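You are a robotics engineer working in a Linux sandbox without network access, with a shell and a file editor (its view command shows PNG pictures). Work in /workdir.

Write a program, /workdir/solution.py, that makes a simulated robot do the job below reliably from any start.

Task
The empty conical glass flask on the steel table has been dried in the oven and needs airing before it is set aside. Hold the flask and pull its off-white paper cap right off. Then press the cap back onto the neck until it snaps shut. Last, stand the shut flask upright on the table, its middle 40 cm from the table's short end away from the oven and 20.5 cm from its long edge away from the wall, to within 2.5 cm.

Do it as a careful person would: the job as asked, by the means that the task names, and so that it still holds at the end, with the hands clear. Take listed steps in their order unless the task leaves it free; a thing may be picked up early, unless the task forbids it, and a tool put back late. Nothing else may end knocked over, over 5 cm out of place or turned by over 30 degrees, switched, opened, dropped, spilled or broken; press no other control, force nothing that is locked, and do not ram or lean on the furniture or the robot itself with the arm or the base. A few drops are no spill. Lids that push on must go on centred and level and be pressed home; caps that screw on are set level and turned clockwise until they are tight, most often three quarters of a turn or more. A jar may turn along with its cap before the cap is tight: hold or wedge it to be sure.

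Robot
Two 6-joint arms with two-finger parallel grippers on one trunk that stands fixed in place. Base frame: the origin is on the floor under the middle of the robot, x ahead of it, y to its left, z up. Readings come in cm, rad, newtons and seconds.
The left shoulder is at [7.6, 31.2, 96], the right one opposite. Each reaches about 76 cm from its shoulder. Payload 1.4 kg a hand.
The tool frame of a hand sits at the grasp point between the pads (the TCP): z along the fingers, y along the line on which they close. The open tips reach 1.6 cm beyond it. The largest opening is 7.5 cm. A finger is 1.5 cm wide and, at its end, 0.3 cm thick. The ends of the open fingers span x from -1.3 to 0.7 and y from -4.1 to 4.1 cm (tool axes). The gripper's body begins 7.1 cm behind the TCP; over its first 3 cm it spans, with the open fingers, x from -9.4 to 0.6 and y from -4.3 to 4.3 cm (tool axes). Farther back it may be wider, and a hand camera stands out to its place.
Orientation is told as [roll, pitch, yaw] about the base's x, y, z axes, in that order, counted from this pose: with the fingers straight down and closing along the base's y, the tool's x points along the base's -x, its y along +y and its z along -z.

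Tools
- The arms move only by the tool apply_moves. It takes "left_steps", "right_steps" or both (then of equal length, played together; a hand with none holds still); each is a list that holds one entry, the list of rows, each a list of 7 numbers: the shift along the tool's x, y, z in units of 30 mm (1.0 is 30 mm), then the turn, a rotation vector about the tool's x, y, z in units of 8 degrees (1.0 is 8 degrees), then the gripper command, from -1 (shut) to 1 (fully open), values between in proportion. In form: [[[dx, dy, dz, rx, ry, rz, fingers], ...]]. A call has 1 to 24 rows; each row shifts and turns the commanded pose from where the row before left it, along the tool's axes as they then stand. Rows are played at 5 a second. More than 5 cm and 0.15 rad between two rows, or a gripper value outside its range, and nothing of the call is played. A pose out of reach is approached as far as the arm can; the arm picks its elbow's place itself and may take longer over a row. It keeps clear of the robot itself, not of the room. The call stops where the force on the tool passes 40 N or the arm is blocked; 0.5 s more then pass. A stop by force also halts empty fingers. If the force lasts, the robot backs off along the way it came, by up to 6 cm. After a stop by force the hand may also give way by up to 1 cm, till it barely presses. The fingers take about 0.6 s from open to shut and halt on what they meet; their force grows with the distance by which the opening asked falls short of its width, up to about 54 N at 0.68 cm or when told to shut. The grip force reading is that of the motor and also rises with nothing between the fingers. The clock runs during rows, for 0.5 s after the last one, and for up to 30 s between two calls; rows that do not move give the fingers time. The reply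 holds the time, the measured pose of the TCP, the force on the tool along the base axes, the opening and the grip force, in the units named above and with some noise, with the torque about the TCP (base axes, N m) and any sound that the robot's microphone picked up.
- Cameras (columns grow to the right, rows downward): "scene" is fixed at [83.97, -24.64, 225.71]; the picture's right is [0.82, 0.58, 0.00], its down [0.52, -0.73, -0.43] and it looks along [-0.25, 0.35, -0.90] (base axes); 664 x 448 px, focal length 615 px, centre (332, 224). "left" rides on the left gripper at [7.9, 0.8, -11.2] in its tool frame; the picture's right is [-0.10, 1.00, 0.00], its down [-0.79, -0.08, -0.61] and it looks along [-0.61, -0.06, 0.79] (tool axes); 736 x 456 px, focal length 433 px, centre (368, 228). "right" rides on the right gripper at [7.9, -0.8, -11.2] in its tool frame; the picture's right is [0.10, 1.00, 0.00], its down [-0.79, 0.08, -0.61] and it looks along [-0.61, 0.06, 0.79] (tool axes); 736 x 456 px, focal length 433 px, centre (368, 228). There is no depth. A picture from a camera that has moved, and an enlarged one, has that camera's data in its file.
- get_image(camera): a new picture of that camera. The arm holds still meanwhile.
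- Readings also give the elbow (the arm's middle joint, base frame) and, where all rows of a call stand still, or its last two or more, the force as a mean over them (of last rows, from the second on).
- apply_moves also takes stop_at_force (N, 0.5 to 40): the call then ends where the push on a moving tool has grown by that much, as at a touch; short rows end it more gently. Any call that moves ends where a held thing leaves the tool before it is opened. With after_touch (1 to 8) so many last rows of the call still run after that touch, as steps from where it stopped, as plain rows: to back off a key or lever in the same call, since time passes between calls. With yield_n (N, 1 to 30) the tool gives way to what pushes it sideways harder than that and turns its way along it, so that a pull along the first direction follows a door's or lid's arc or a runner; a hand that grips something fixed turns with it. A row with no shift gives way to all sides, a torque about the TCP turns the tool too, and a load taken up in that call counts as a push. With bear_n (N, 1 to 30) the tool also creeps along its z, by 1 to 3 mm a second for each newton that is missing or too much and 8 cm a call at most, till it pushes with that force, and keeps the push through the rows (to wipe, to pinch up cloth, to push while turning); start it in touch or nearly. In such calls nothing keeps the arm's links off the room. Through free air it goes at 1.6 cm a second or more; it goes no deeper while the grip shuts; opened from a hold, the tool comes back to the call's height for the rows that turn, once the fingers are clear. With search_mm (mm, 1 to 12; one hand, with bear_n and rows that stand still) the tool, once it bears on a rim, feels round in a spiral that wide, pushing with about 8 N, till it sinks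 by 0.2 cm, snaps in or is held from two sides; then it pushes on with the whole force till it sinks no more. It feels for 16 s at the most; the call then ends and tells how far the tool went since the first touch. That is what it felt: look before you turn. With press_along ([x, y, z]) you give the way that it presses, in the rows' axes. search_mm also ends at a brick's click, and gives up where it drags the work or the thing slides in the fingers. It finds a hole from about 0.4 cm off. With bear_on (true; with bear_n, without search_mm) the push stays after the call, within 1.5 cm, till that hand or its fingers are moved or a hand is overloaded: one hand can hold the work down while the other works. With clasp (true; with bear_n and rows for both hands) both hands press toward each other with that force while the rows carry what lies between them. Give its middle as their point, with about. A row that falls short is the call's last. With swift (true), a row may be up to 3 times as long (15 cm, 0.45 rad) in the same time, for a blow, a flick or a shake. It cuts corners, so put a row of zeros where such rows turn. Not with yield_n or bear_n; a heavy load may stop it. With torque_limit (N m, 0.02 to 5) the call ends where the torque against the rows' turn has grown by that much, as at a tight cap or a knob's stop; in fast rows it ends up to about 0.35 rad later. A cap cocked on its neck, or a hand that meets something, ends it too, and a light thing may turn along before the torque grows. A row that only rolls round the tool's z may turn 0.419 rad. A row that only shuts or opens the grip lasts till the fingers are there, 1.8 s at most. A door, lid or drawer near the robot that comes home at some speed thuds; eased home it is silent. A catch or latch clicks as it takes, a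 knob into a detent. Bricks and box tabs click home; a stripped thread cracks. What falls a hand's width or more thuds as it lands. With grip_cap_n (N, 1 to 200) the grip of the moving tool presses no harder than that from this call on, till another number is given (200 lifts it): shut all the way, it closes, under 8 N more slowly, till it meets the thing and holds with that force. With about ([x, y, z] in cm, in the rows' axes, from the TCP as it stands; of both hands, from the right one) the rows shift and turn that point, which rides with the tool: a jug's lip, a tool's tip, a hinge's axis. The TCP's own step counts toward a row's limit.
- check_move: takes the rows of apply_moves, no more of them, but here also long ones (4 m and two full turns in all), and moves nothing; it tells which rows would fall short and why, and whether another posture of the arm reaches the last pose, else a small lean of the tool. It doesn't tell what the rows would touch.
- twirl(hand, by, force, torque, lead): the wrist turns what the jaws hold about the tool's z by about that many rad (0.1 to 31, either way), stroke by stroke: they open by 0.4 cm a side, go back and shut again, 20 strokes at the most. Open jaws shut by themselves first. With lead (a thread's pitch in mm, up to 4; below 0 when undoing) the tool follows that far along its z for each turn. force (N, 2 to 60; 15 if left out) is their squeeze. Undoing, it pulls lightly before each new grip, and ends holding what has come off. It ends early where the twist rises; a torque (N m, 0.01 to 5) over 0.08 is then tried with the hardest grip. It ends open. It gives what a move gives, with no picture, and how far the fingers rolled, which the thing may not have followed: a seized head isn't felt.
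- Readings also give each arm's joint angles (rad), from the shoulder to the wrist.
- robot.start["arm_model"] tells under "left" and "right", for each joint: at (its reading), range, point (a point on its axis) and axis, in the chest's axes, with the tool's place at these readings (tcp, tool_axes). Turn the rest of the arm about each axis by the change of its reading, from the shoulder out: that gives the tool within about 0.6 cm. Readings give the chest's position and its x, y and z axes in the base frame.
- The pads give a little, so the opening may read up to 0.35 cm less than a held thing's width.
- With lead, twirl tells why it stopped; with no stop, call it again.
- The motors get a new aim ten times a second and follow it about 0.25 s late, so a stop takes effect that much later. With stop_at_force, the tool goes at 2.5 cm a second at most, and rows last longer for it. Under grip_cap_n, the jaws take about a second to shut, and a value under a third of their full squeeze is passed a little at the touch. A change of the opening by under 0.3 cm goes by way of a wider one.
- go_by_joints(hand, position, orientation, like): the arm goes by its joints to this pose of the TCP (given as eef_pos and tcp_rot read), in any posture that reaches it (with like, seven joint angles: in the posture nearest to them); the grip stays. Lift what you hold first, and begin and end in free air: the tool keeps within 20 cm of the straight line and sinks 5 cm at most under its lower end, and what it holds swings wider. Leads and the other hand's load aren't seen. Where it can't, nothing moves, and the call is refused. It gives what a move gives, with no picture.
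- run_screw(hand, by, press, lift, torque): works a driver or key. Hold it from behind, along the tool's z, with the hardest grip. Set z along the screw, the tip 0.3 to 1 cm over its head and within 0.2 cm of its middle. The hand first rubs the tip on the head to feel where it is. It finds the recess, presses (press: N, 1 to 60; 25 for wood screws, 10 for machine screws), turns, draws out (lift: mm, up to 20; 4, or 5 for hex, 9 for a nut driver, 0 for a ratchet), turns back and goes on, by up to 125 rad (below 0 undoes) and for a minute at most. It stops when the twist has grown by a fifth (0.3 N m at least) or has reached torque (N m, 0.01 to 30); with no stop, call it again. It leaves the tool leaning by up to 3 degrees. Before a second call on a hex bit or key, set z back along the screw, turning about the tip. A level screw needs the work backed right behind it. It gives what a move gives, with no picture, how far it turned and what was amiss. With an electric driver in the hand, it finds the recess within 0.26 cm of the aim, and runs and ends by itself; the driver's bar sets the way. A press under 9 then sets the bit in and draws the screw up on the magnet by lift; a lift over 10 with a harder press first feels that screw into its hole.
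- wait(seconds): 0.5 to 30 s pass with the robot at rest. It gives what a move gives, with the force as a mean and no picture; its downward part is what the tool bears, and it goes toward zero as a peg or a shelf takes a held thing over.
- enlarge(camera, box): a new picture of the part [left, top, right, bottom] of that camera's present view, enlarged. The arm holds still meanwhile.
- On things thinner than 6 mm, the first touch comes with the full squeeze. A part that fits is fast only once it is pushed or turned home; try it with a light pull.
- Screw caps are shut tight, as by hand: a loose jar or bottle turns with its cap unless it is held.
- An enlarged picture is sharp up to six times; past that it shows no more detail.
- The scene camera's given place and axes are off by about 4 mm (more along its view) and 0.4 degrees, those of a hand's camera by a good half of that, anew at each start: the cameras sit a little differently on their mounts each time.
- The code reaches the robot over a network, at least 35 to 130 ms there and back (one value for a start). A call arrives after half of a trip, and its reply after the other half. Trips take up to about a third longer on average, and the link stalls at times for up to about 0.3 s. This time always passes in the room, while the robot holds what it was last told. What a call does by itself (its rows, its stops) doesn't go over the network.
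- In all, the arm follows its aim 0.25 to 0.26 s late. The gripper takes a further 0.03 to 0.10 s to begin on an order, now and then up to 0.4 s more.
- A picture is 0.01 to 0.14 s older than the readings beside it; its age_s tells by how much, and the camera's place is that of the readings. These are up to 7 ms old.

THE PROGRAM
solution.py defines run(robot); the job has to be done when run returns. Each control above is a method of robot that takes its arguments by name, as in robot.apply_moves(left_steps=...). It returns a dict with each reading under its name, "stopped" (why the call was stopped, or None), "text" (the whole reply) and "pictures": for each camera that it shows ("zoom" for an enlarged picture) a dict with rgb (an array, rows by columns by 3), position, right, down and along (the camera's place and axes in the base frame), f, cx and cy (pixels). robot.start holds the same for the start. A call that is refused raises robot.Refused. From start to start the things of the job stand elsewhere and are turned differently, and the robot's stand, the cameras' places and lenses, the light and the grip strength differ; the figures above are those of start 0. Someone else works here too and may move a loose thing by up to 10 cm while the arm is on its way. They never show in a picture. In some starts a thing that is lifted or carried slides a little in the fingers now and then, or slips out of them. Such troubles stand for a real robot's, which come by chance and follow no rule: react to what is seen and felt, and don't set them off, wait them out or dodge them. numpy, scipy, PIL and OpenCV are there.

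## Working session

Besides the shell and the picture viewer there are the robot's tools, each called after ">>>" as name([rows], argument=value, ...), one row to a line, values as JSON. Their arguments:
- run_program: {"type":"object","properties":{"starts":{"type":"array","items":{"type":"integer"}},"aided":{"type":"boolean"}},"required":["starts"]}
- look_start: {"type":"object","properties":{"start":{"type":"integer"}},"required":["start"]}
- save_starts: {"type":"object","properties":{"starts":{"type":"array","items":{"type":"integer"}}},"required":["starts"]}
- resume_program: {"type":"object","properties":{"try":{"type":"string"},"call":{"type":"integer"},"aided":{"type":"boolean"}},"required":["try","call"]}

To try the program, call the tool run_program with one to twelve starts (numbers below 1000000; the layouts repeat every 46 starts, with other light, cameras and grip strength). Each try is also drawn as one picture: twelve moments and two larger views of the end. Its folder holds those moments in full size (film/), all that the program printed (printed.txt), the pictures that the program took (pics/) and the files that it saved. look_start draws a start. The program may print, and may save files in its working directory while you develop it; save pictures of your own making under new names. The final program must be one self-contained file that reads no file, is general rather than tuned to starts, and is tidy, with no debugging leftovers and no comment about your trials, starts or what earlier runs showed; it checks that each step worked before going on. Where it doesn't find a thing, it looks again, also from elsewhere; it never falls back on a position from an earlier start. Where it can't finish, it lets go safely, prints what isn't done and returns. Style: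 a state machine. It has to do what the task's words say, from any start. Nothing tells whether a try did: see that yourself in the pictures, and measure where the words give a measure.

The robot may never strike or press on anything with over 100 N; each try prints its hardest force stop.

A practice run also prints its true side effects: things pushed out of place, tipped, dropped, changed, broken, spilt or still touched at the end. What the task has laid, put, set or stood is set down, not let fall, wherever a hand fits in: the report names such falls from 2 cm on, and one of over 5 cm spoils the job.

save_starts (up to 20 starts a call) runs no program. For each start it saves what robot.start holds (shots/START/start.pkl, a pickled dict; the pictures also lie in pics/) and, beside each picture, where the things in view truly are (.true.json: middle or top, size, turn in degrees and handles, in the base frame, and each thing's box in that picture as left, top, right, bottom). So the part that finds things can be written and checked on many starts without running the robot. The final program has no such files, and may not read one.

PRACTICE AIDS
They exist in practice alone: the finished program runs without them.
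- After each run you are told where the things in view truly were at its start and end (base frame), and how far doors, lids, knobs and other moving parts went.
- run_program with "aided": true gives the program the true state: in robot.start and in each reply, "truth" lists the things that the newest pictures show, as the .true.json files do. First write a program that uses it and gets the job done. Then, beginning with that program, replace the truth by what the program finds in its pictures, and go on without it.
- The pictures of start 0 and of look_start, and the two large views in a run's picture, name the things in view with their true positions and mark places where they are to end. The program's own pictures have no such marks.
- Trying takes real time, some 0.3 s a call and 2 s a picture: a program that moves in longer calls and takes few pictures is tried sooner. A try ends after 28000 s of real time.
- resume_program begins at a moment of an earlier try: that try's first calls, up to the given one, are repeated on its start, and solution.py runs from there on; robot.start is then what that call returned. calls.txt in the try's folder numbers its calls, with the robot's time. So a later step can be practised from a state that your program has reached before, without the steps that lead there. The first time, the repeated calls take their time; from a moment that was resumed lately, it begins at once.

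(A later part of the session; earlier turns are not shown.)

```bash
cd /workdir && ls dev && cat dev/p1_core.py dev/p2_hand.py
```

```text
ds.py
e1.py
e2.py
e3.py
e4.py
e5.py
e6.py
e7.py
e8.py
e9.py
eb.py
kin.py
lay.py
lib0.py
logw.py
m1.png
m2.png
mk.sh
mont.py
p1_core.py
p2_hand.py
p3_scene.py
p4_plan.py
p5_job.py
pr.sh
t1.py
t10.py
t2.py
t3.py
t4.py
t5.py
t6.py
t7.py
t8.py
t9.py
v.py
x1.py
"""Air the conical flask: pull its cap off, snap it back on and stand the flask at its place.

Lengths are in cm and angles in rad, in the base frame unless a name says otherwise.
"""
from collections import Counter, namedtuple
from itertools import product

import cv2
import numpy as np
from scipy import ndimage, optimize
from scipy.spatial.transform import Rotation

SIDES = ("left", "right")
UP = np.array([0.0, 0.0, 1.0])
FINGERS_DOWN = np.diag([-1.0, 1.0, -1.0])


# ---------------------------------------------------------------- geometry

def unit(v):
    v = np.asarray(v, float)
    return v / np.maximum(np.linalg.norm(v, axis=-1, keepdims=True), 1e-12)


def norm(v):
    return float(np.linalg.norm(v))


def turn(vector):
    return cv2.Rodrigues(np.array(vector, float))[0]


def rotvec(matrix):
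    return Rotation.from_matrix(matrix).as_rotvec()


def swing(a, b):
    """The least rotation vector that takes direction a to direction b."""
    cross = np.cross(a, b)
    return unit(cross) * np.arctan2(norm(cross), a @ b)


def level(heading):
    return np.array([np.cos(heading), np.sin(heading), 0.0])


def tool_axes(heading, dip):
    """A tool that points along a heading, dips below level and closes its fingers level."""
    z = level(heading) * np.cos(dip) - UP * np.sin(dip)
    y = level(heading + np.pi / 2)
    return np.column_stack([np.cross(y, z), y, z])


def between(a, b, share):
    """The pose part of the way from pose a to pose b."""
    return a[0] + (b[0] - a[0]) * share, turn(rotvec(b[1] @ a[1].T) * share) @ a[1]


# ---------------------------------------------------------------- arms

class Arm:
    """Kinematics of one arm, its commanded pose, and the lead that its joints' friction needs."""

    JOINTS = [0, 1, 3, 4, 5, 6]
    STIFFNESS = np.array([80.0, 80.0, 80.0, 10.0, 10.0, 10.0])  # N m per rad
    DRAG = np.array([0.003, 0.011, 0.004, 0.003, 0.005, 0.002])  # rad of lead that move a joint

    def __init__(self, start, side):
        model = start["arm_model"][side]
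        origin, chest = np.array(start["chest position"]), np.array(start["chest axes"])
        self.side = side
        self.zero = np.array(model["at"])[self.JOINTS]
        self.low, self.high = np.array(model["range"])[self.JOINTS].T
        self.points = np.array(model["point"])[self.JOINTS] @ chest + origin
        self.axes = unit(np.array(model["axis"])[self.JOINTS] @ chest)
        self.tcp = np.array(model["tcp"]) @ chest + origin
        self.tool = Rotation.from_matrix((np.array(model["tool_axes"]) @ chest).T).as_matrix()
        self.sag = np.zeros(6)
        self.fingers = 1.0
        self.read(start)
        self.command, self.wanted = self.pose, self.q

    def read(self, reply):
        rot = Rotation.from_euler("xyz", reply[self.side + "_tcp_rot"]).as_matrix() @ FINGERS_DOWN
        self.pose = (np.array(reply[self.side + "_eef_pos"], float), rot)
        self.q = np.array(reply[self.side + "_joint angles"])[self.JOINTS]
        self.opening = reply[self.side + "_opening"]
        self.force = np.array(reply[self.side + "_force"], float)

    def forward(self, q):
        """The tool's pose, the Jacobian and the joints' places."""
        rot, shift = np.eye(3), np.zeros(3)
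        places, axes = np.empty((6, 3)), np.empty((6, 3))
        for j, (point, axis, angle) in enumerate(zip(self.points, self.axes, q - self.zero)):
            places[j], axes[j] = rot @ point + shift, rot @ axis
            step = turn(axis * angle)
            shift, rot = shift + rot @ (point - step @ point), rot @ step
        tcp = rot @ self.tcp + shift
        return (tcp, rot @ self.tool), np.vstack([np.cross(axes, tcp - places).T, axes.T]), places

    def solve(self, pose, q):
        """Joint angles near q for a pose, and by how much they miss it."""
        for _ in range(40):
            (tcp, rot), jacobian, _ = self.forward(q)
            error = np.r_[pose[0] - tcp, 20 * rotvec(pose[1] @ rot.T)]
            if error @ error < 1e-5:
                break
            jacobian[3:] *= 20
            damping = (0.05 + 0.02 * error @ error) * np.eye(6)
            q = np.clip(q + np.linalg.solve(jacobian.T @ jacobian + damping, jacobian.T @ error), self.low, self.high)
        return q, norm(error)

    def rows(self, path, push=None):
        """Rows that lead the joints through the poses of a path; push (N, one for each pose) adds a force."""
        rows, q = [], self.q
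        mark, driven = q.copy(), np.zeros(6)
        for k, pose in enumerate(path):
            q = self.solve(pose, q)[0]
            driven = np.clip(driven + (q - mark) / 0.002, -1, 1)
            mark = q
            lead = self.sag + driven * self.DRAG
            if push is not None:
                lead = lead + self.forward(q)[1][:3].T @ push[k] / 100 / self.STIFFNESS
            goal = self.forward(np.clip(q + lead, self.low + 0.01, self.high - 0.01))[0]
            shift = self.command[1].T @ (goal[0] - self.command[0])
            spin = rotvec(self.command[1].T @ goal[1])
            share = 1 / max(1.0, norm(shift) / 4.8, norm(spin) / 0.145)
            self.command = between(self.command, goal, share)
            rows.append([*(shift * share / 3).tolist(), *(np.degrees(spin * share) / 8).tolist(), self.fingers])
        self.wanted = q
        return rows

    def learn_lead(self):
        """After a move through free air: make up for what the joints stayed short of."""
        self.sag = np.clip(self.sag + 0.55 * (self.wanted - self.q), -0.05, 0.05)


# ---------------------------------------------------------------- pictures

class View:
    """A picture and its camera. Given a tool's pose, the camera is told in that tool's axes."""

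    def __init__(self, picture, tool=None):
        self.rgb = np.asarray(picture["rgb"], np.float32)
        self.grey = self.rgb.mean(axis=2)
        self.place = np.array(picture["position"], float)
        self.axes = np.array([picture["right"], picture["down"], picture["along"]], float)
        self.f, self.centre = picture["f"], np.array([picture["cx"], picture["cy"]]) - 0.5
        self.hidden = np.zeros_like(self.grey)
        self.debug = []  #DBG
        if tool is not None:
            self.place, self.axes = (self.place - tool[0]) @ tool[1], self.axes @ tool[1]

    def project(self, points):
        seen = (points - self.place) @ self.axes.T
        return self.centre + self.f * seen[..., :2] / np.maximum(seen[..., 2:], 0.1)

    def rays(self, pixels):
        flat = (np.asarray(pixels, float) - self.centre) / self.f
        return unit(flat @ self.axes[:2] + self.axes[2])

    def at_height(self, pixels, z):
        rays = self.rays(pixels)
        return self.place + rays * (z - self.place[2]) / rays[..., 2:]

    def shows(self, pixels, margin=0):
        size = np.array(self.grey.shape[::-1])
        return np.all((pixels >= margin) & (pixels <= size - 1 - margin), axis=-1)

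    def clear(self, pixels):
        return self.shows(pixels, 3) & (sample(self.hidden, pixels) < 0.5)


def blur(image, sigma):
    return cv2.GaussianBlur(image, (0, 0), sigma)


def sample(image, pixels):
    return ndimage.map_coordinates(image, [pixels[..., 1], pixels[..., 0]], order=1, mode="nearest")


# ---------------------------------------------------------------- the flask in a hand's camera

FOOT_RADIUS, FOOT_ROUND, CONE_SLANT = 4.25, 1.8, 0.272
SKIRT_HEIGHT, LIP_HEIGHT = 8.5, 14.2
BAND_RADIUS, BAND_HEIGHT = 2.2, 12.05
CAP_RADIUS, CAP_MOUTH, CAP_TOP = 2.3, 10.2, 15.2


def flask_profile():
    """Rows of radius, height and the normal's outward and upward parts, from the foot to the cap's skirt."""
    angle = np.linspace(-1.55, CONE_SLANT, 60)
    foot = np.c_[FOOT_RADIUS + FOOT_ROUND * (np.cos(angle) - 1), FOOT_ROUND * (1 + np.sin(angle)), angle]
    rise = np.linspace(0.1, SKIRT_HEIGHT - foot[-1, 1], 45)
    rows = np.vstack([foot, foot[-1] + np.outer(rise, (-np.tan(CONE_SLANT), 1, 0))])
    return np.c_[rows[:, :2], np.cos(rows[:, 2]), np.sin(rows[:, 2])]


def outline(eye, foot, axis):
    """Points of the glass's outline as seen from the eye, and the glass's normals there."""
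    rise = (eye - foot) @ axis
    near = eye - foot - axis * rise
    distance, near = norm(near), unit(near)
    r, z, out, up = flask_profile().T
    cosine = (out * r + up * (z - rise)) / (out * distance)
    keep = np.abs(cosine) < 1
    r, z, out, up, cosine = (a[keep, None] for a in (r, z, out, up, cosine))
    points, normals = [], []
    for way in (-1, 1):
        radial = cosine * near + way * np.sqrt(1 - cosine ** 2) * np.cross(axis, near)
        points.append((foot + r * radial + z * axis)[::way])
        normals.append((out * radial + up * axis)[::way])
    return np.vstack(points), np.vstack(normals)


def yellow_patches(view):
    """The pixels of each patch with the rubber band's colour, the largest first."""
    rgb = blur(view.rgb, 0.8)
    rgb = rgb / np.median((rgb + 1) / (rgb.mean(axis=2, keepdims=True) + 1), axis=(0, 1))
    red, green, blue = np.moveaxis(rgb, 2, 0)
    yellow = ((red + green) / 2 - blue) / ((red + green) / 2 + 12) * (red > green) * (green > 0.55 * red)
    weak = yellow > 0.27
    count, labels = cv2.connectedComponents(cv2.dilate(weak.astype(np.uint8), np.ones((7, 7), np.uint8)))
    strong = np.bincount(labels[yellow > 0.38], minlength=count)
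    return [np.argwhere(weak & (labels == k))[:, ::-1] for k in np.argsort(-strong)[:4] if k and strong[k] >= 25]


def band_middle(view, pixels, axis):
    """The middle of a ring of the band's size that lies round the axis and covers these pixels."""
    rays = view.rays(pixels)
    across = unit(np.cross(axis, rays.mean(axis=0)))
    ahead = np.cross(across, axis)
    bearing = np.arctan2(rays @ across, rays @ ahead)
    first, last = np.percentile(bearing, [0.3, 99.7])
    middle, distance = (first + last) / 2, BAND_RADIUS / np.sin((last - first) / 2)
    aside = distance * np.sin(bearing - middle)
    run = distance * np.cos(bearing - middle) - np.sqrt(np.maximum(BAND_RADIUS ** 2 - aside ** 2, 0))
    rise = run * (rays @ axis) / np.hypot(rays @ across, rays @ ahead)
    if rise.std() > 0.45:
        return None
    return view.place + distance * (np.cos(middle) * ahead + np.sin(middle) * across) + rise.mean() * axis


def find_band(view, expected, axis, within):
    """The middle of the cap's band, if it is seen this near to where it is expected."""
    for pixels in yellow_patches(view):
        middle = band_middle(view, pixels, axis) if view.shows(pixels, 1).all() else None
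        if middle is not None and norm(middle - expected) < within:
            return middle
    return None


def edge_evidence(view, pixels, outward, reach):
    """For each outline pixel and each step outward from it: how much an outermost edge shows there."""
    steps = np.arange(-reach, reach + 0.25, 0.5)
    spots = pixels[:, None] + outward[:, None] * steps[:, None]
    slope = np.gradient(sample(blur(view.grey, 0.7), spots), 0.5, axis=1)
    slope = np.abs(ndimage.uniform_filter1d(np.clip(slope, -6, 6), 3, axis=0))
    edge = slope ** 2 / (slope ** 2 + 1.5 ** 2)
    beyond = np.roll(ndimage.uniform_filter1d(edge, 7, axis=1), -9, axis=1)
    return ndimage.gaussian_filter1d((edge - 0.7 * beyond) * view.shows(spots, 3), 1.2, axis=1)


def fit_outline(view, band, axis):
    """Fit the glass's outline under a band. Gives the band's middle and the flask's axis as the glass
    tells them, and the evidence on the weaker flank (0 to 1)."""
    across = unit(np.cross(axis, band - view.place))
    shifts = np.array([0.1 * across, 0.03 * (band - view.place), 0.12 * axis, 0 * axis, 0 * axis])
    spins = np.array([0 * axis, 0 * axis, 0 * axis, 0.03 * across, 0.07 * np.cross(across, axis)])
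    chance = np.random.default_rng(0)
    state, evidence = np.zeros(5), 0.0
    for spread, reach in ((1.2, 90), (0.5, 50), (0.15, 20)):
        middle, leaned = band + state @ shifts, turn(state @ spins) @ axis
        points, normals = outline(view.place, middle - BAND_HEIGHT * leaned, leaned)
        pixels = view.project(points)
        if view.shows(pixels).sum() < 20:
            return band, axis, 0.0
        outward = unit(normals @ view.axes[:2].T)
        motions = shifts[:, None] + np.cross(spins[:, None], points - middle)
        effect = ((view.project(points + 0.01 * motions) - pixels) * outward).sum(axis=2) * 100
        table = edge_evidence(view, pixels, outward, reach)
        tries = np.vstack([np.zeros(5), chance.normal(0, spread, (6000, 5))])
        for round_ in range(7):
            columns = np.clip(np.rint(2 * (tries @ effect + reach)).astype(int), 0, table.shape[1] - 1)
            found = table[np.arange(len(table)), columns]
            order = np.argsort(1.5 * ((state + tries) ** 2).sum(axis=1) - found.sum(axis=1))[:40]
            best, found = tries[order], found[order[0]]
            jumps = chance.normal(0, spread * 0.3 * 0.65 ** round_, (40, 40, 5)) * chance.random((40, 40, 1))
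            tries = np.vstack([best, (best + jumps).reshape(-1, 5)])
        state = state + best[0]
        flanks = [view.shows(pixels, 3) & (way * normals @ across > 0) for way in (-1, 1)]
        evidence = min(found[flank].sum() / max(flank.sum(), 15) for flank in flanks)
    return band + state @ shifts, turn(state @ spins) @ axis, float(evidence)
```

```bash
cd /workdir && cat dev/p3_scene.py dev/p4_plan.py
```

```text
# ---------------------------------------------------------------- the table in the scene camera

TABLE_HEIGHT, TABLE_WIDTH = 90.0, 60.0
FREE_LENGTH, OVEN_SETBACK = 62.0, 7.7  # from the short end and from the long edge to the oven
BOX_HEIGHT, DISH_HEIGHT, DISH_RADIUS = 5.0, 1.5, 4.5
GOAL = np.array([40.0, 20.5])


class Table:
    """Places on the table: along it from the free short end, and across it from the free long edge."""

    def __init__(self, corner, heading):
        self.corner, self.heading = np.array([corner[0], corner[1], TABLE_HEIGHT]), heading
        self.axes = np.array([level(heading), level(heading + np.pi / 2)])

    def point(self, place, height=0.0):
        return self.corner + np.asarray(place) @ self.axes + height * UP

    def place(self, point):
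        return (point - self.corner) @ self.axes.T


def grid(first, second):
    return np.stack(np.meshgrid(first, second, indexing="ij"), axis=-1)


def shade(view):
    return np.log(view.grey + 15)


def speckle(view):
    """How rough the picture is in every direction: high on carpet, low on steel and along plain edges."""
    down, right = np.gradient(blur(shade(view), 0.8))
    a, b, c = (blur(part, 1.6) for part in (down * down, right * right, down * right))
    return np.sqrt(np.maximum((a + b) / 2 - np.hypot((a - b) / 2, c), 0))


def hide_arms(view, arms):
    """Mark the parts of the picture that the arms and hands cover."""
    for arm in arms:
        (tcp, rot), _, joints = arm.forward(arm.q)
        hand = tcp + np.array([[-4.0, 0, -16], [-4, 0, -8], [-1, 0, -2], [7, 0, -11]]) @ rot.T
        links = [(a, b, 5.5) for a, b in zip(joints, joints[1:])]
        for a, b, radius in links + [(hand[0], hand[1], 9.0), (hand[1], hand[2], 6.0), (hand[0], hand[3], 3.5)]:
            width = int(2 * radius * view.f / norm((a + b) / 2 - view.place))
            ends = np.rint(view.project(np.array([a, b]))).astype(int).tolist()
            cv2.line(view.hidden, tuple(ends[0]), tuple(ends[1]), 1.0, width)


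def main_heading(view):
    """The heading, up to a quarter turn, along which most edges run in the table's plane."""
    steps = np.arange(-50.0, 50.0, 0.25)
    places = grid(steps, steps)
    pixels = view.project(Table((60.0, 0.0), 0.0).point(places))
    slope = np.stack(np.gradient(blur(sample(shade(view), pixels), 1.0)), axis=-1)
    size = np.linalg.norm(slope, axis=-1)
    keep = view.clear(pixels) & (size > 0.015) & (np.linalg.norm(places, axis=-1) < 50)
    places, slope = places[keep], slope[keep] / (size[keep, None] + 0.03)

    def sharpness(heading):
        ways = level(heading)[:2], level(heading + np.pi / 2)[:2]
        sums = (np.bincount((places @ way * 16 + 900).astype(int), slope @ way) for way in ways)
        return sum((ndimage.gaussian_filter1d(part, 4) ** 2).sum() for part in sums)

    coarse = max(np.radians(np.arange(0, 90, 1.0)), key=sharpness)
    return max(coarse + np.radians(np.arange(-1, 1, 0.1)), key=sharpness)


def window_mean(layer, weight, spans, prior):
    """For each cell, the weighted mean of a layer over a window given by offsets along both axes."""
    (u0, u1), (v0, v1) = spans
    pad, (rows, columns) = int(np.abs(spans).max()), layer.shape
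    sums = (np.pad(cv2.integral(1.0 * part), pad, mode="edge") for part in (layer * weight, weight))
    corners = ((1, u1, v1), (-1, u0, v1), (-1, u1, v0), (1, u0, v0))
    part, whole = (sum(sign * s[pad + u:, pad + v:][:rows, :columns] for sign, u, v in corners) for s in sums)
    unseen = 0.15 * (u1 - u0) * (v1 - v0)
    return (part + prior * unseen) / (whole + unseen)


def find_table(view):
    """The table, from its free corner: two edges with carpet outside and steel, brushed lengthwise, inside."""
    rough = speckle(view)
    rough = np.clip(rough / np.percentile(rough, 88) * 4 - 1, 0, 1)
    along, across = np.arange(-70.0, 70.0, 0.25), np.arange(-65.0, 80.0, 0.25)
    best, table = 0.0, None
    for heading in main_heading(view) + np.pi / 2 * np.arange(-2, 2):
        frame = Table((55.0, 0.0), heading)
        pixels = view.project(frame.point(grid(along, across)))
        plan, carpet, seen = blur(sample(shade(view), pixels), 0.7), sample(rough, pixels), view.clear(pixels)

        def border(axis, inward):
            slope = ndimage.uniform_filter1d(np.abs(np.gradient(plan, axis=axis)), 7, axis=1 - axis)
            inside = np.roll(ndimage.maximum_filter1d(slope, 27, axis=axis), -16 * inward, axis=axis)
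            return np.clip(slope / (inside + 0.004) - 1, 0, 1.5) / 1.5

        end = window_mean(border(0, 1), seen, ((0, 1), (0, 220)), 0.0)
        edge = window_mean(border(1, 1), seen, ((0, 240), (0, 1)), 0.0)
        far = ndimage.maximum_filter1d(window_mean(border(1, -1), seen, ((0, 240), (240, 241)), 0.1), 7, axis=1)
        floor = np.sqrt((0.05 + window_mean(carpet, seen, ((0, 220), (-60, 0)), 0.0))
                        * (0.05 + window_mean(carpet, seen, ((-60, 0), (0, 220)), 0.0)))
        streaks = [np.abs(np.diff(ndimage.uniform_filter1d(plan, 15, axis=axis), 2, axis=1 - axis, prepend=0, append=0))
                   for axis in (0, 1)]
        grain = window_mean((streaks[0] - streaks[1]) / (sum(streaks) + 5e-4), seen, ((4, 230), (4, 230)), 0.0)
        steel = 1 - window_mean(carpet, seen, ((4, 230), (4, 230)), 0.3)
        score = np.sqrt(np.maximum(end * edge, 0)) * (1 + far) * floor * steel ** 4 * np.exp(2 * grain)
        score *= np.linalg.norm(grid(along, across) + GOAL, axis=-1) < 40
        u, v = np.unravel_index(np.argmax(score), score.shape)
        if score[u, v] > best:
            best, table = score[u, v], Table(frame.point([along[u] - 0.15, across[v] - 0.15]), heading)
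        view.debug.append((score[u, v], end[u, v], edge[u, v], far[u, v], floor[u, v], steel[u, v], grain[u, v]))  #DBG
    return table if best > 0.08 else None


class Plan:
    """The free part of the table as seen from straight above, in a plane at some height over it."""

    CELL = 0.2

    def __init__(self, view, table, height):
        self.places = grid(np.arange(-5, FREE_LENGTH + 5, self.CELL), np.arange(-5, TABLE_WIDTH + 8, self.CELL))
        pixels = view.project(table.point(self.places, height))
        self.rgb = np.stack([sample(view.rgb[..., k], pixels) for k in range(3)], axis=-1)
        self.shade, self.shown, self.seen = sample(shade(view), pixels), view.shows(pixels), view.clear(pixels)
        self.inside = self.seen & np.all((self.places > 1) & (self.places < [FREE_LENGTH - 2, TABLE_WIDTH - 1]), axis=-1)

    def disc_mean(self, layer, radius):
        size = 2 * int(radius / self.CELL) + 1
        disc = cv2.getStructuringElement(cv2.MORPH_ELLIPSE, (size, size)).astype(np.float32)
        return cv2.filter2D(layer.astype(np.float32), -1, disc / disc.sum())

    def ringed(self, radii, contrast):
        """For each cell: how fully an edge at one of these radii runs round it (0 to 1)."""
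        slope = np.gradient(blur(self.shade, 0.8))
        total = 0.0
        for angle in np.arange(20) * np.pi / 10:
            way = level(angle)[:2]
            edge = np.minimum(np.abs(slope[0] * way[0] + slope[1] * way[1]) / contrast, 1) * self.seen
            total += np.max([np.roll(edge, np.rint(-r * way / self.CELL).astype(int), (0, 1)) for r in radii], axis=0)
        return total / 20

    def peak(self, score):
        """The middle of the highest hill of a score, and its height."""
        score = score * self.inside
        top = np.unravel_index(np.argmax(score), score.shape)
        weight = np.maximum(score - 0.6 * score[top], 0) * (np.linalg.norm(self.places - self.places[top], axis=-1) < 2)
        return np.tensordot(weight, self.places) / max(weight.sum(), 1e-9), score[top]


def find_cap(view, table, height=CAP_TOP - 0.4):
    """The table's point under the cap: a pale, even disc, warmer than the steel, with an edge all round."""
    plan = Plan(view, table, height)
    grey = plan.rgb.mean(axis=2)
    warmth = np.log((plan.rgb[..., 0] + 5) / (plan.rgb[..., 2] + 5))
    warmth = plan.disc_mean(warmth - np.median(warmth[plan.inside & (grey < 200)]), 1.9)
    spread = np.sqrt(np.maximum(plan.disc_mean(plan.shade ** 2, 1.8) - plan.disc_mean(plan.shade, 1.8) ** 2, 0))
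    pale = np.interp(plan.disc_mean(grey, 1.8), (60, 110, 200, 240), (0, 0.7, 1.1, 1.8))
    ringed = plan.ringed(np.arange(2.0, 3.05, 0.2), 0.04)
    score = ringed ** 4 * pale * np.clip(warmth / 0.08 + 0.2, 0, 1.2) / (1 + (spread / 0.12) ** 4)
    place, strength = plan.peak(score)
    far = np.linalg.norm(plan.places - place, axis=-1) > 5; k = np.unravel_index(np.argmax(score * plan.inside), score.shape)  #DBG
    view.debug = [strength, (score * plan.inside * far).max(), ringed[k], pale[k], warmth[k], spread[k]]; k = np.unravel_index(np.argmax(score * plan.inside * far), score.shape); view.debug += [*plan.places[k], ringed[k], pale[k], warmth[k], spread[k]]  #DBG
    return table.point(place) if strength > 0.2 else None


def find_obstacles(view, table, flask):
    """Blocks that the hands must keep off: their lower and upper bounds on the table, and their heights."""
    blocks = [((FREE_LENGTH, OVEN_SETBACK), (125.0, TABLE_WIDTH), 80.0), ((-100.0, TABLE_WIDTH + 1), (200.0, 200.0), 200.0)]
    plan = Plan(view, table, BOX_HEIGHT)
    blueness = np.log((plan.rgb[..., 2] + 5) / (plan.rgb[..., 0] + 5))
    blue = (blueness - np.median(blueness[plan.inside]) > 0.45) & plan.shown & (plan.places[..., 0] < FREE_LENGTH)
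    labels, _ = ndimage.label(ndimage.binary_opening(blue, iterations=2))
    for part in ndimage.find_objects(labels):
        if blue[part].sum() * plan.CELL ** 2 > 15:
            blocks.append((plan.places[part][0, 0], plan.places[part][-1, -1], BOX_HEIGHT))
    plan = Plan(view, table, DISH_HEIGHT / 2)
    apart = np.linalg.norm(plan.places - table.place(flask), axis=-1) > 7
    calm = plan.disc_mean(np.hypot(*np.gradient(blur(plan.shade, 0.8))), 2.4) < 0.02
    place, strength = plan.peak(plan.ringed((3.3, 3.5, 3.7), 0.03) * apart * calm)
    view.debug = [place, strength]  #DBG
    if strength > 0.6:
        blocks.append((place - DISH_RADIUS, place + DISH_RADIUS, DISH_HEIGHT))
    return blocks

# ---------------------------------------------------------------- planning

Grip = namedtuple("Grip", "heading dip height short roll", defaults=(0.0,))
Carry = namedtuple("Carry", "strain arm grip target heading bow")
Work = namedtuple("Work", "strain holder hold puller pull")

# Ways to grip the cone (dip, height, how far short of the axis), and what each costs: the flatter
# ones reach farther, but bring the hand's camera nearer to the table.
CONE_GRIPS = (((0.35, 7.5, 0.6), 0.0), ((0.26, 8.1, 0.6), 0.8), ((0.19, 8.6, 0.8), 3.0))
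CAP_GRIP = (0.08, 13.8, 0.3)
CARRY_LIFT, CLEAR_LIFT = 1.4, 5.8
HOPELESS = 60.0


def inward(arm):
    """The sign of the headings that lead from this arm's side toward the middle."""
    return -1.0 if arm.side == "left" else 1.0


def straight_heading(arm, point):
    return np.arctan2(*(point - arm.points[0])[1::-1])


def rest_pose(arm, spread=0.0):
    place = np.array([33.0 - spread, -inward(arm) * (31.0 + 0.6 * spread), TABLE_HEIGHT + 21.0])
    return place, tool_axes(inward(arm) * (0.55 - 0.05 * spread), 0.6)


def grip_pose(foot, grip, back=0.0, rise=0.0):
    """The tool's pose for a grip on the flask with this foot, or some way back and up from it."""
    roll = turn(level(grip.heading) * grip.roll)
    offset = UP * (grip.height - BAND_HEIGHT) - level(grip.heading) * (grip.short + back)
    return foot + UP * (BAND_HEIGHT + rise) + roll @ offset, roll @ tool_axes(grip.heading, grip.dip)


def approach(arm, foot, grip):
    """The poses from which a hand looks at the flask on its way in, and last the grip's own."""
    bend = grip.heading - straight_heading(arm, foot)
    return [grip_pose(foot, grip._replace(heading=grip.heading - 0.5 * bend, dip=0.6, height=13.5), 15.0),
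            grip_pose(foot, grip._replace(heading=grip.heading - 0.1 * bend, dip=0.42, height=9.0), 8.5),
            grip_pose(foot, grip, 4.5, 0.2),
            grip_pose(foot, grip)]


def carry_path(foot, grip, target, heading, bow):
    """The flask's feet and the hand's grips along a carry that bows out sideways by so much."""
    aside = unit(np.cross(UP, target - foot)) * bow
    return [(foot + (target - foot) * share + aside * np.sin(np.pi * share),
             grip._replace(heading=grip.heading + (heading - grip.heading) * share)) for share in np.linspace(0, 1, 9)]


class Planner:
    """Chooses hands, grips and places by their strain: how near they come to joints' ends and to things."""

    def __init__(self, arms, table, blocks):
        self.arms, self.table, self.blocks = arms, table, blocks

    def crowding(self, centres, radii):
        places, heights = self.table.place(centres), centres[:, 2] - TABLE_HEIGHT
        gaps = [np.hypot(np.linalg.norm(places - np.clip(places, low, high), axis=1), np.maximum(heights - top, 0))
                for low, high, top in self.blocks]
        return 12.0 * np.exp(-1.5 * np.min(np.array(gaps) - radii))

    def strain(self, arm, poses):
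        balls = np.array([[7.9, -0.8 * inward(arm), -11.2, 1.8], [0, 4, 1, 1], [0, -4, 1, 1],
                          [-4, 6, -11, 3.5], [-4, -6, -11, 3.5]])
        q, worst = np.array([0.2, 0.5, 1.5, 0.0, 1.2, 0.0]), np.zeros(4)
        for pose in poses:
            q, miss = arm.solve(pose, q)
            if miss > 0.05:
                return np.inf
            room = np.array([q[2] - 0.24, np.pi / 2 - abs(q[4] - np.pi / 2), min(*(q - arm.low), *(arm.high - q))])
            centres = np.vstack([pose[0] + balls[:, :3] @ pose[1].T, arm.forward(q)[2][2:]])
            crowding = self.crowding(centres, np.r_[balls[:, 3], np.full(4, 4.5)])
            worst = np.maximum(worst, np.r_[((0.5, 0.22, 0.1) / np.maximum(room, 1e-3)) ** 2, crowding])
        return worst.sum()

    def carry(self, foot, target, held=None):
        """The easiest way to carry the flask to a target; held is the arm and grip that have it already."""
        options = []
        for arm in [held[0]] if held else self.arms:
            for shape, cost in [(held[1][1:], 0.0)] if held else CONE_GRIPS:
                def graded(point, first):
                    headings = straight_heading(arm, point) + inward(arm) * np.radians(np.arange(-36, 61, 12))
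                    grips = [Grip(heading, *shape) for heading in headings]
                    return [(self.strain(arm, approach(arm, point, grip)[first:][::-1]), grip) for grip in grips]

                ends = graded(target, 1)
                for before, grip in [(0.0, held[1])] if held else graded(foot, 0):
                    options += [Carry(cost + before + after + 0.2 * abs(end.heading - grip.heading) + abs(bow) / 12,
                                      arm, grip, target, end.heading, bow) for after, end in ends for bow in (0, 6, -6)]
        best = None
        for option in sorted(options, key=lambda option: option.strain)[:80]:
            if option.strain >= (best.strain if best else HOPELESS):
                break
            path = carry_path(foot, *option[2:])
            poses = [grip_pose(*step, rise=CARRY_LIFT) for step in path]
            bulges = np.array([step[0] + 2.0 * UP for step in path[1:-1]])
            strain = option.strain + self.strain(option.arm, poses) + self.crowding(bulges, FOOT_RADIUS)
            if strain < (best.strain if best else HOPELESS):
                best = option._replace(strain=strain)
        return best

    def work(self, foot):
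        """The easiest way for the hands to face each other across the flask: one on the cone, one on the cap."""
        options = []
        for holder, puller in (self.arms, self.arms[::-1]):
            angles = np.radians(np.arange(72, 105, 4))
            holds = [(cost, Grip(inward(holder) * angle, *shape)) for angle in angles for shape, cost in CONE_GRIPS[:2]]
            holds = [(cost + 0.5 * self.strain(holder, approach(holder, foot, grip)[::-1]), grip) for cost, grip in holds]
            pulls = [Grip(inward(puller) * angle, *CAP_GRIP) for angle in angles]
            pulls = [(self.strain(puller, [grip_pose(foot, grip, rise=CLEAR_LIFT + 1), *approach(puller, foot, grip)]), grip)
                     for grip in pulls]
            swap = np.interp(norm(self.table.point(GOAL) - holder.points[0]), (66, 74), (0, 1.5))
            for (first, hold), (second, pull) in product(holds, pulls):
                askew = ((abs(hold.heading - pull.heading) - np.pi) / 0.16) ** 2
                options.append(Work(first + second + askew + swap, holder, hold, puller, pull))
        return min(options, key=lambda option: option.strain)

    def work_place(self, foot):
        """The free spot of the table, well inside its edges, where both hands work most easily."""
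        def free(spot):
            return self.table.place(spot).min() > FOOT_RADIUS and self.crowding(spot[None], FOOT_RADIUS) < 0.5

        def cost(spot):
            return self.work(spot).strain + 0.4 * max(7 - self.table.place(spot).min(), 0) + 0.03 * norm(spot - foot)

        lines = grid(np.arange(-6.0, 9.1, 3.0), np.arange(51.0, 63.0, 0.25))
        spots = [next(filter(free, (np.array([x, y, TABLE_HEIGHT]) for y, x in line)), None) for line in lines]
        return min((spot for spot in spots if spot is not None), key=cost, default=foot)
```

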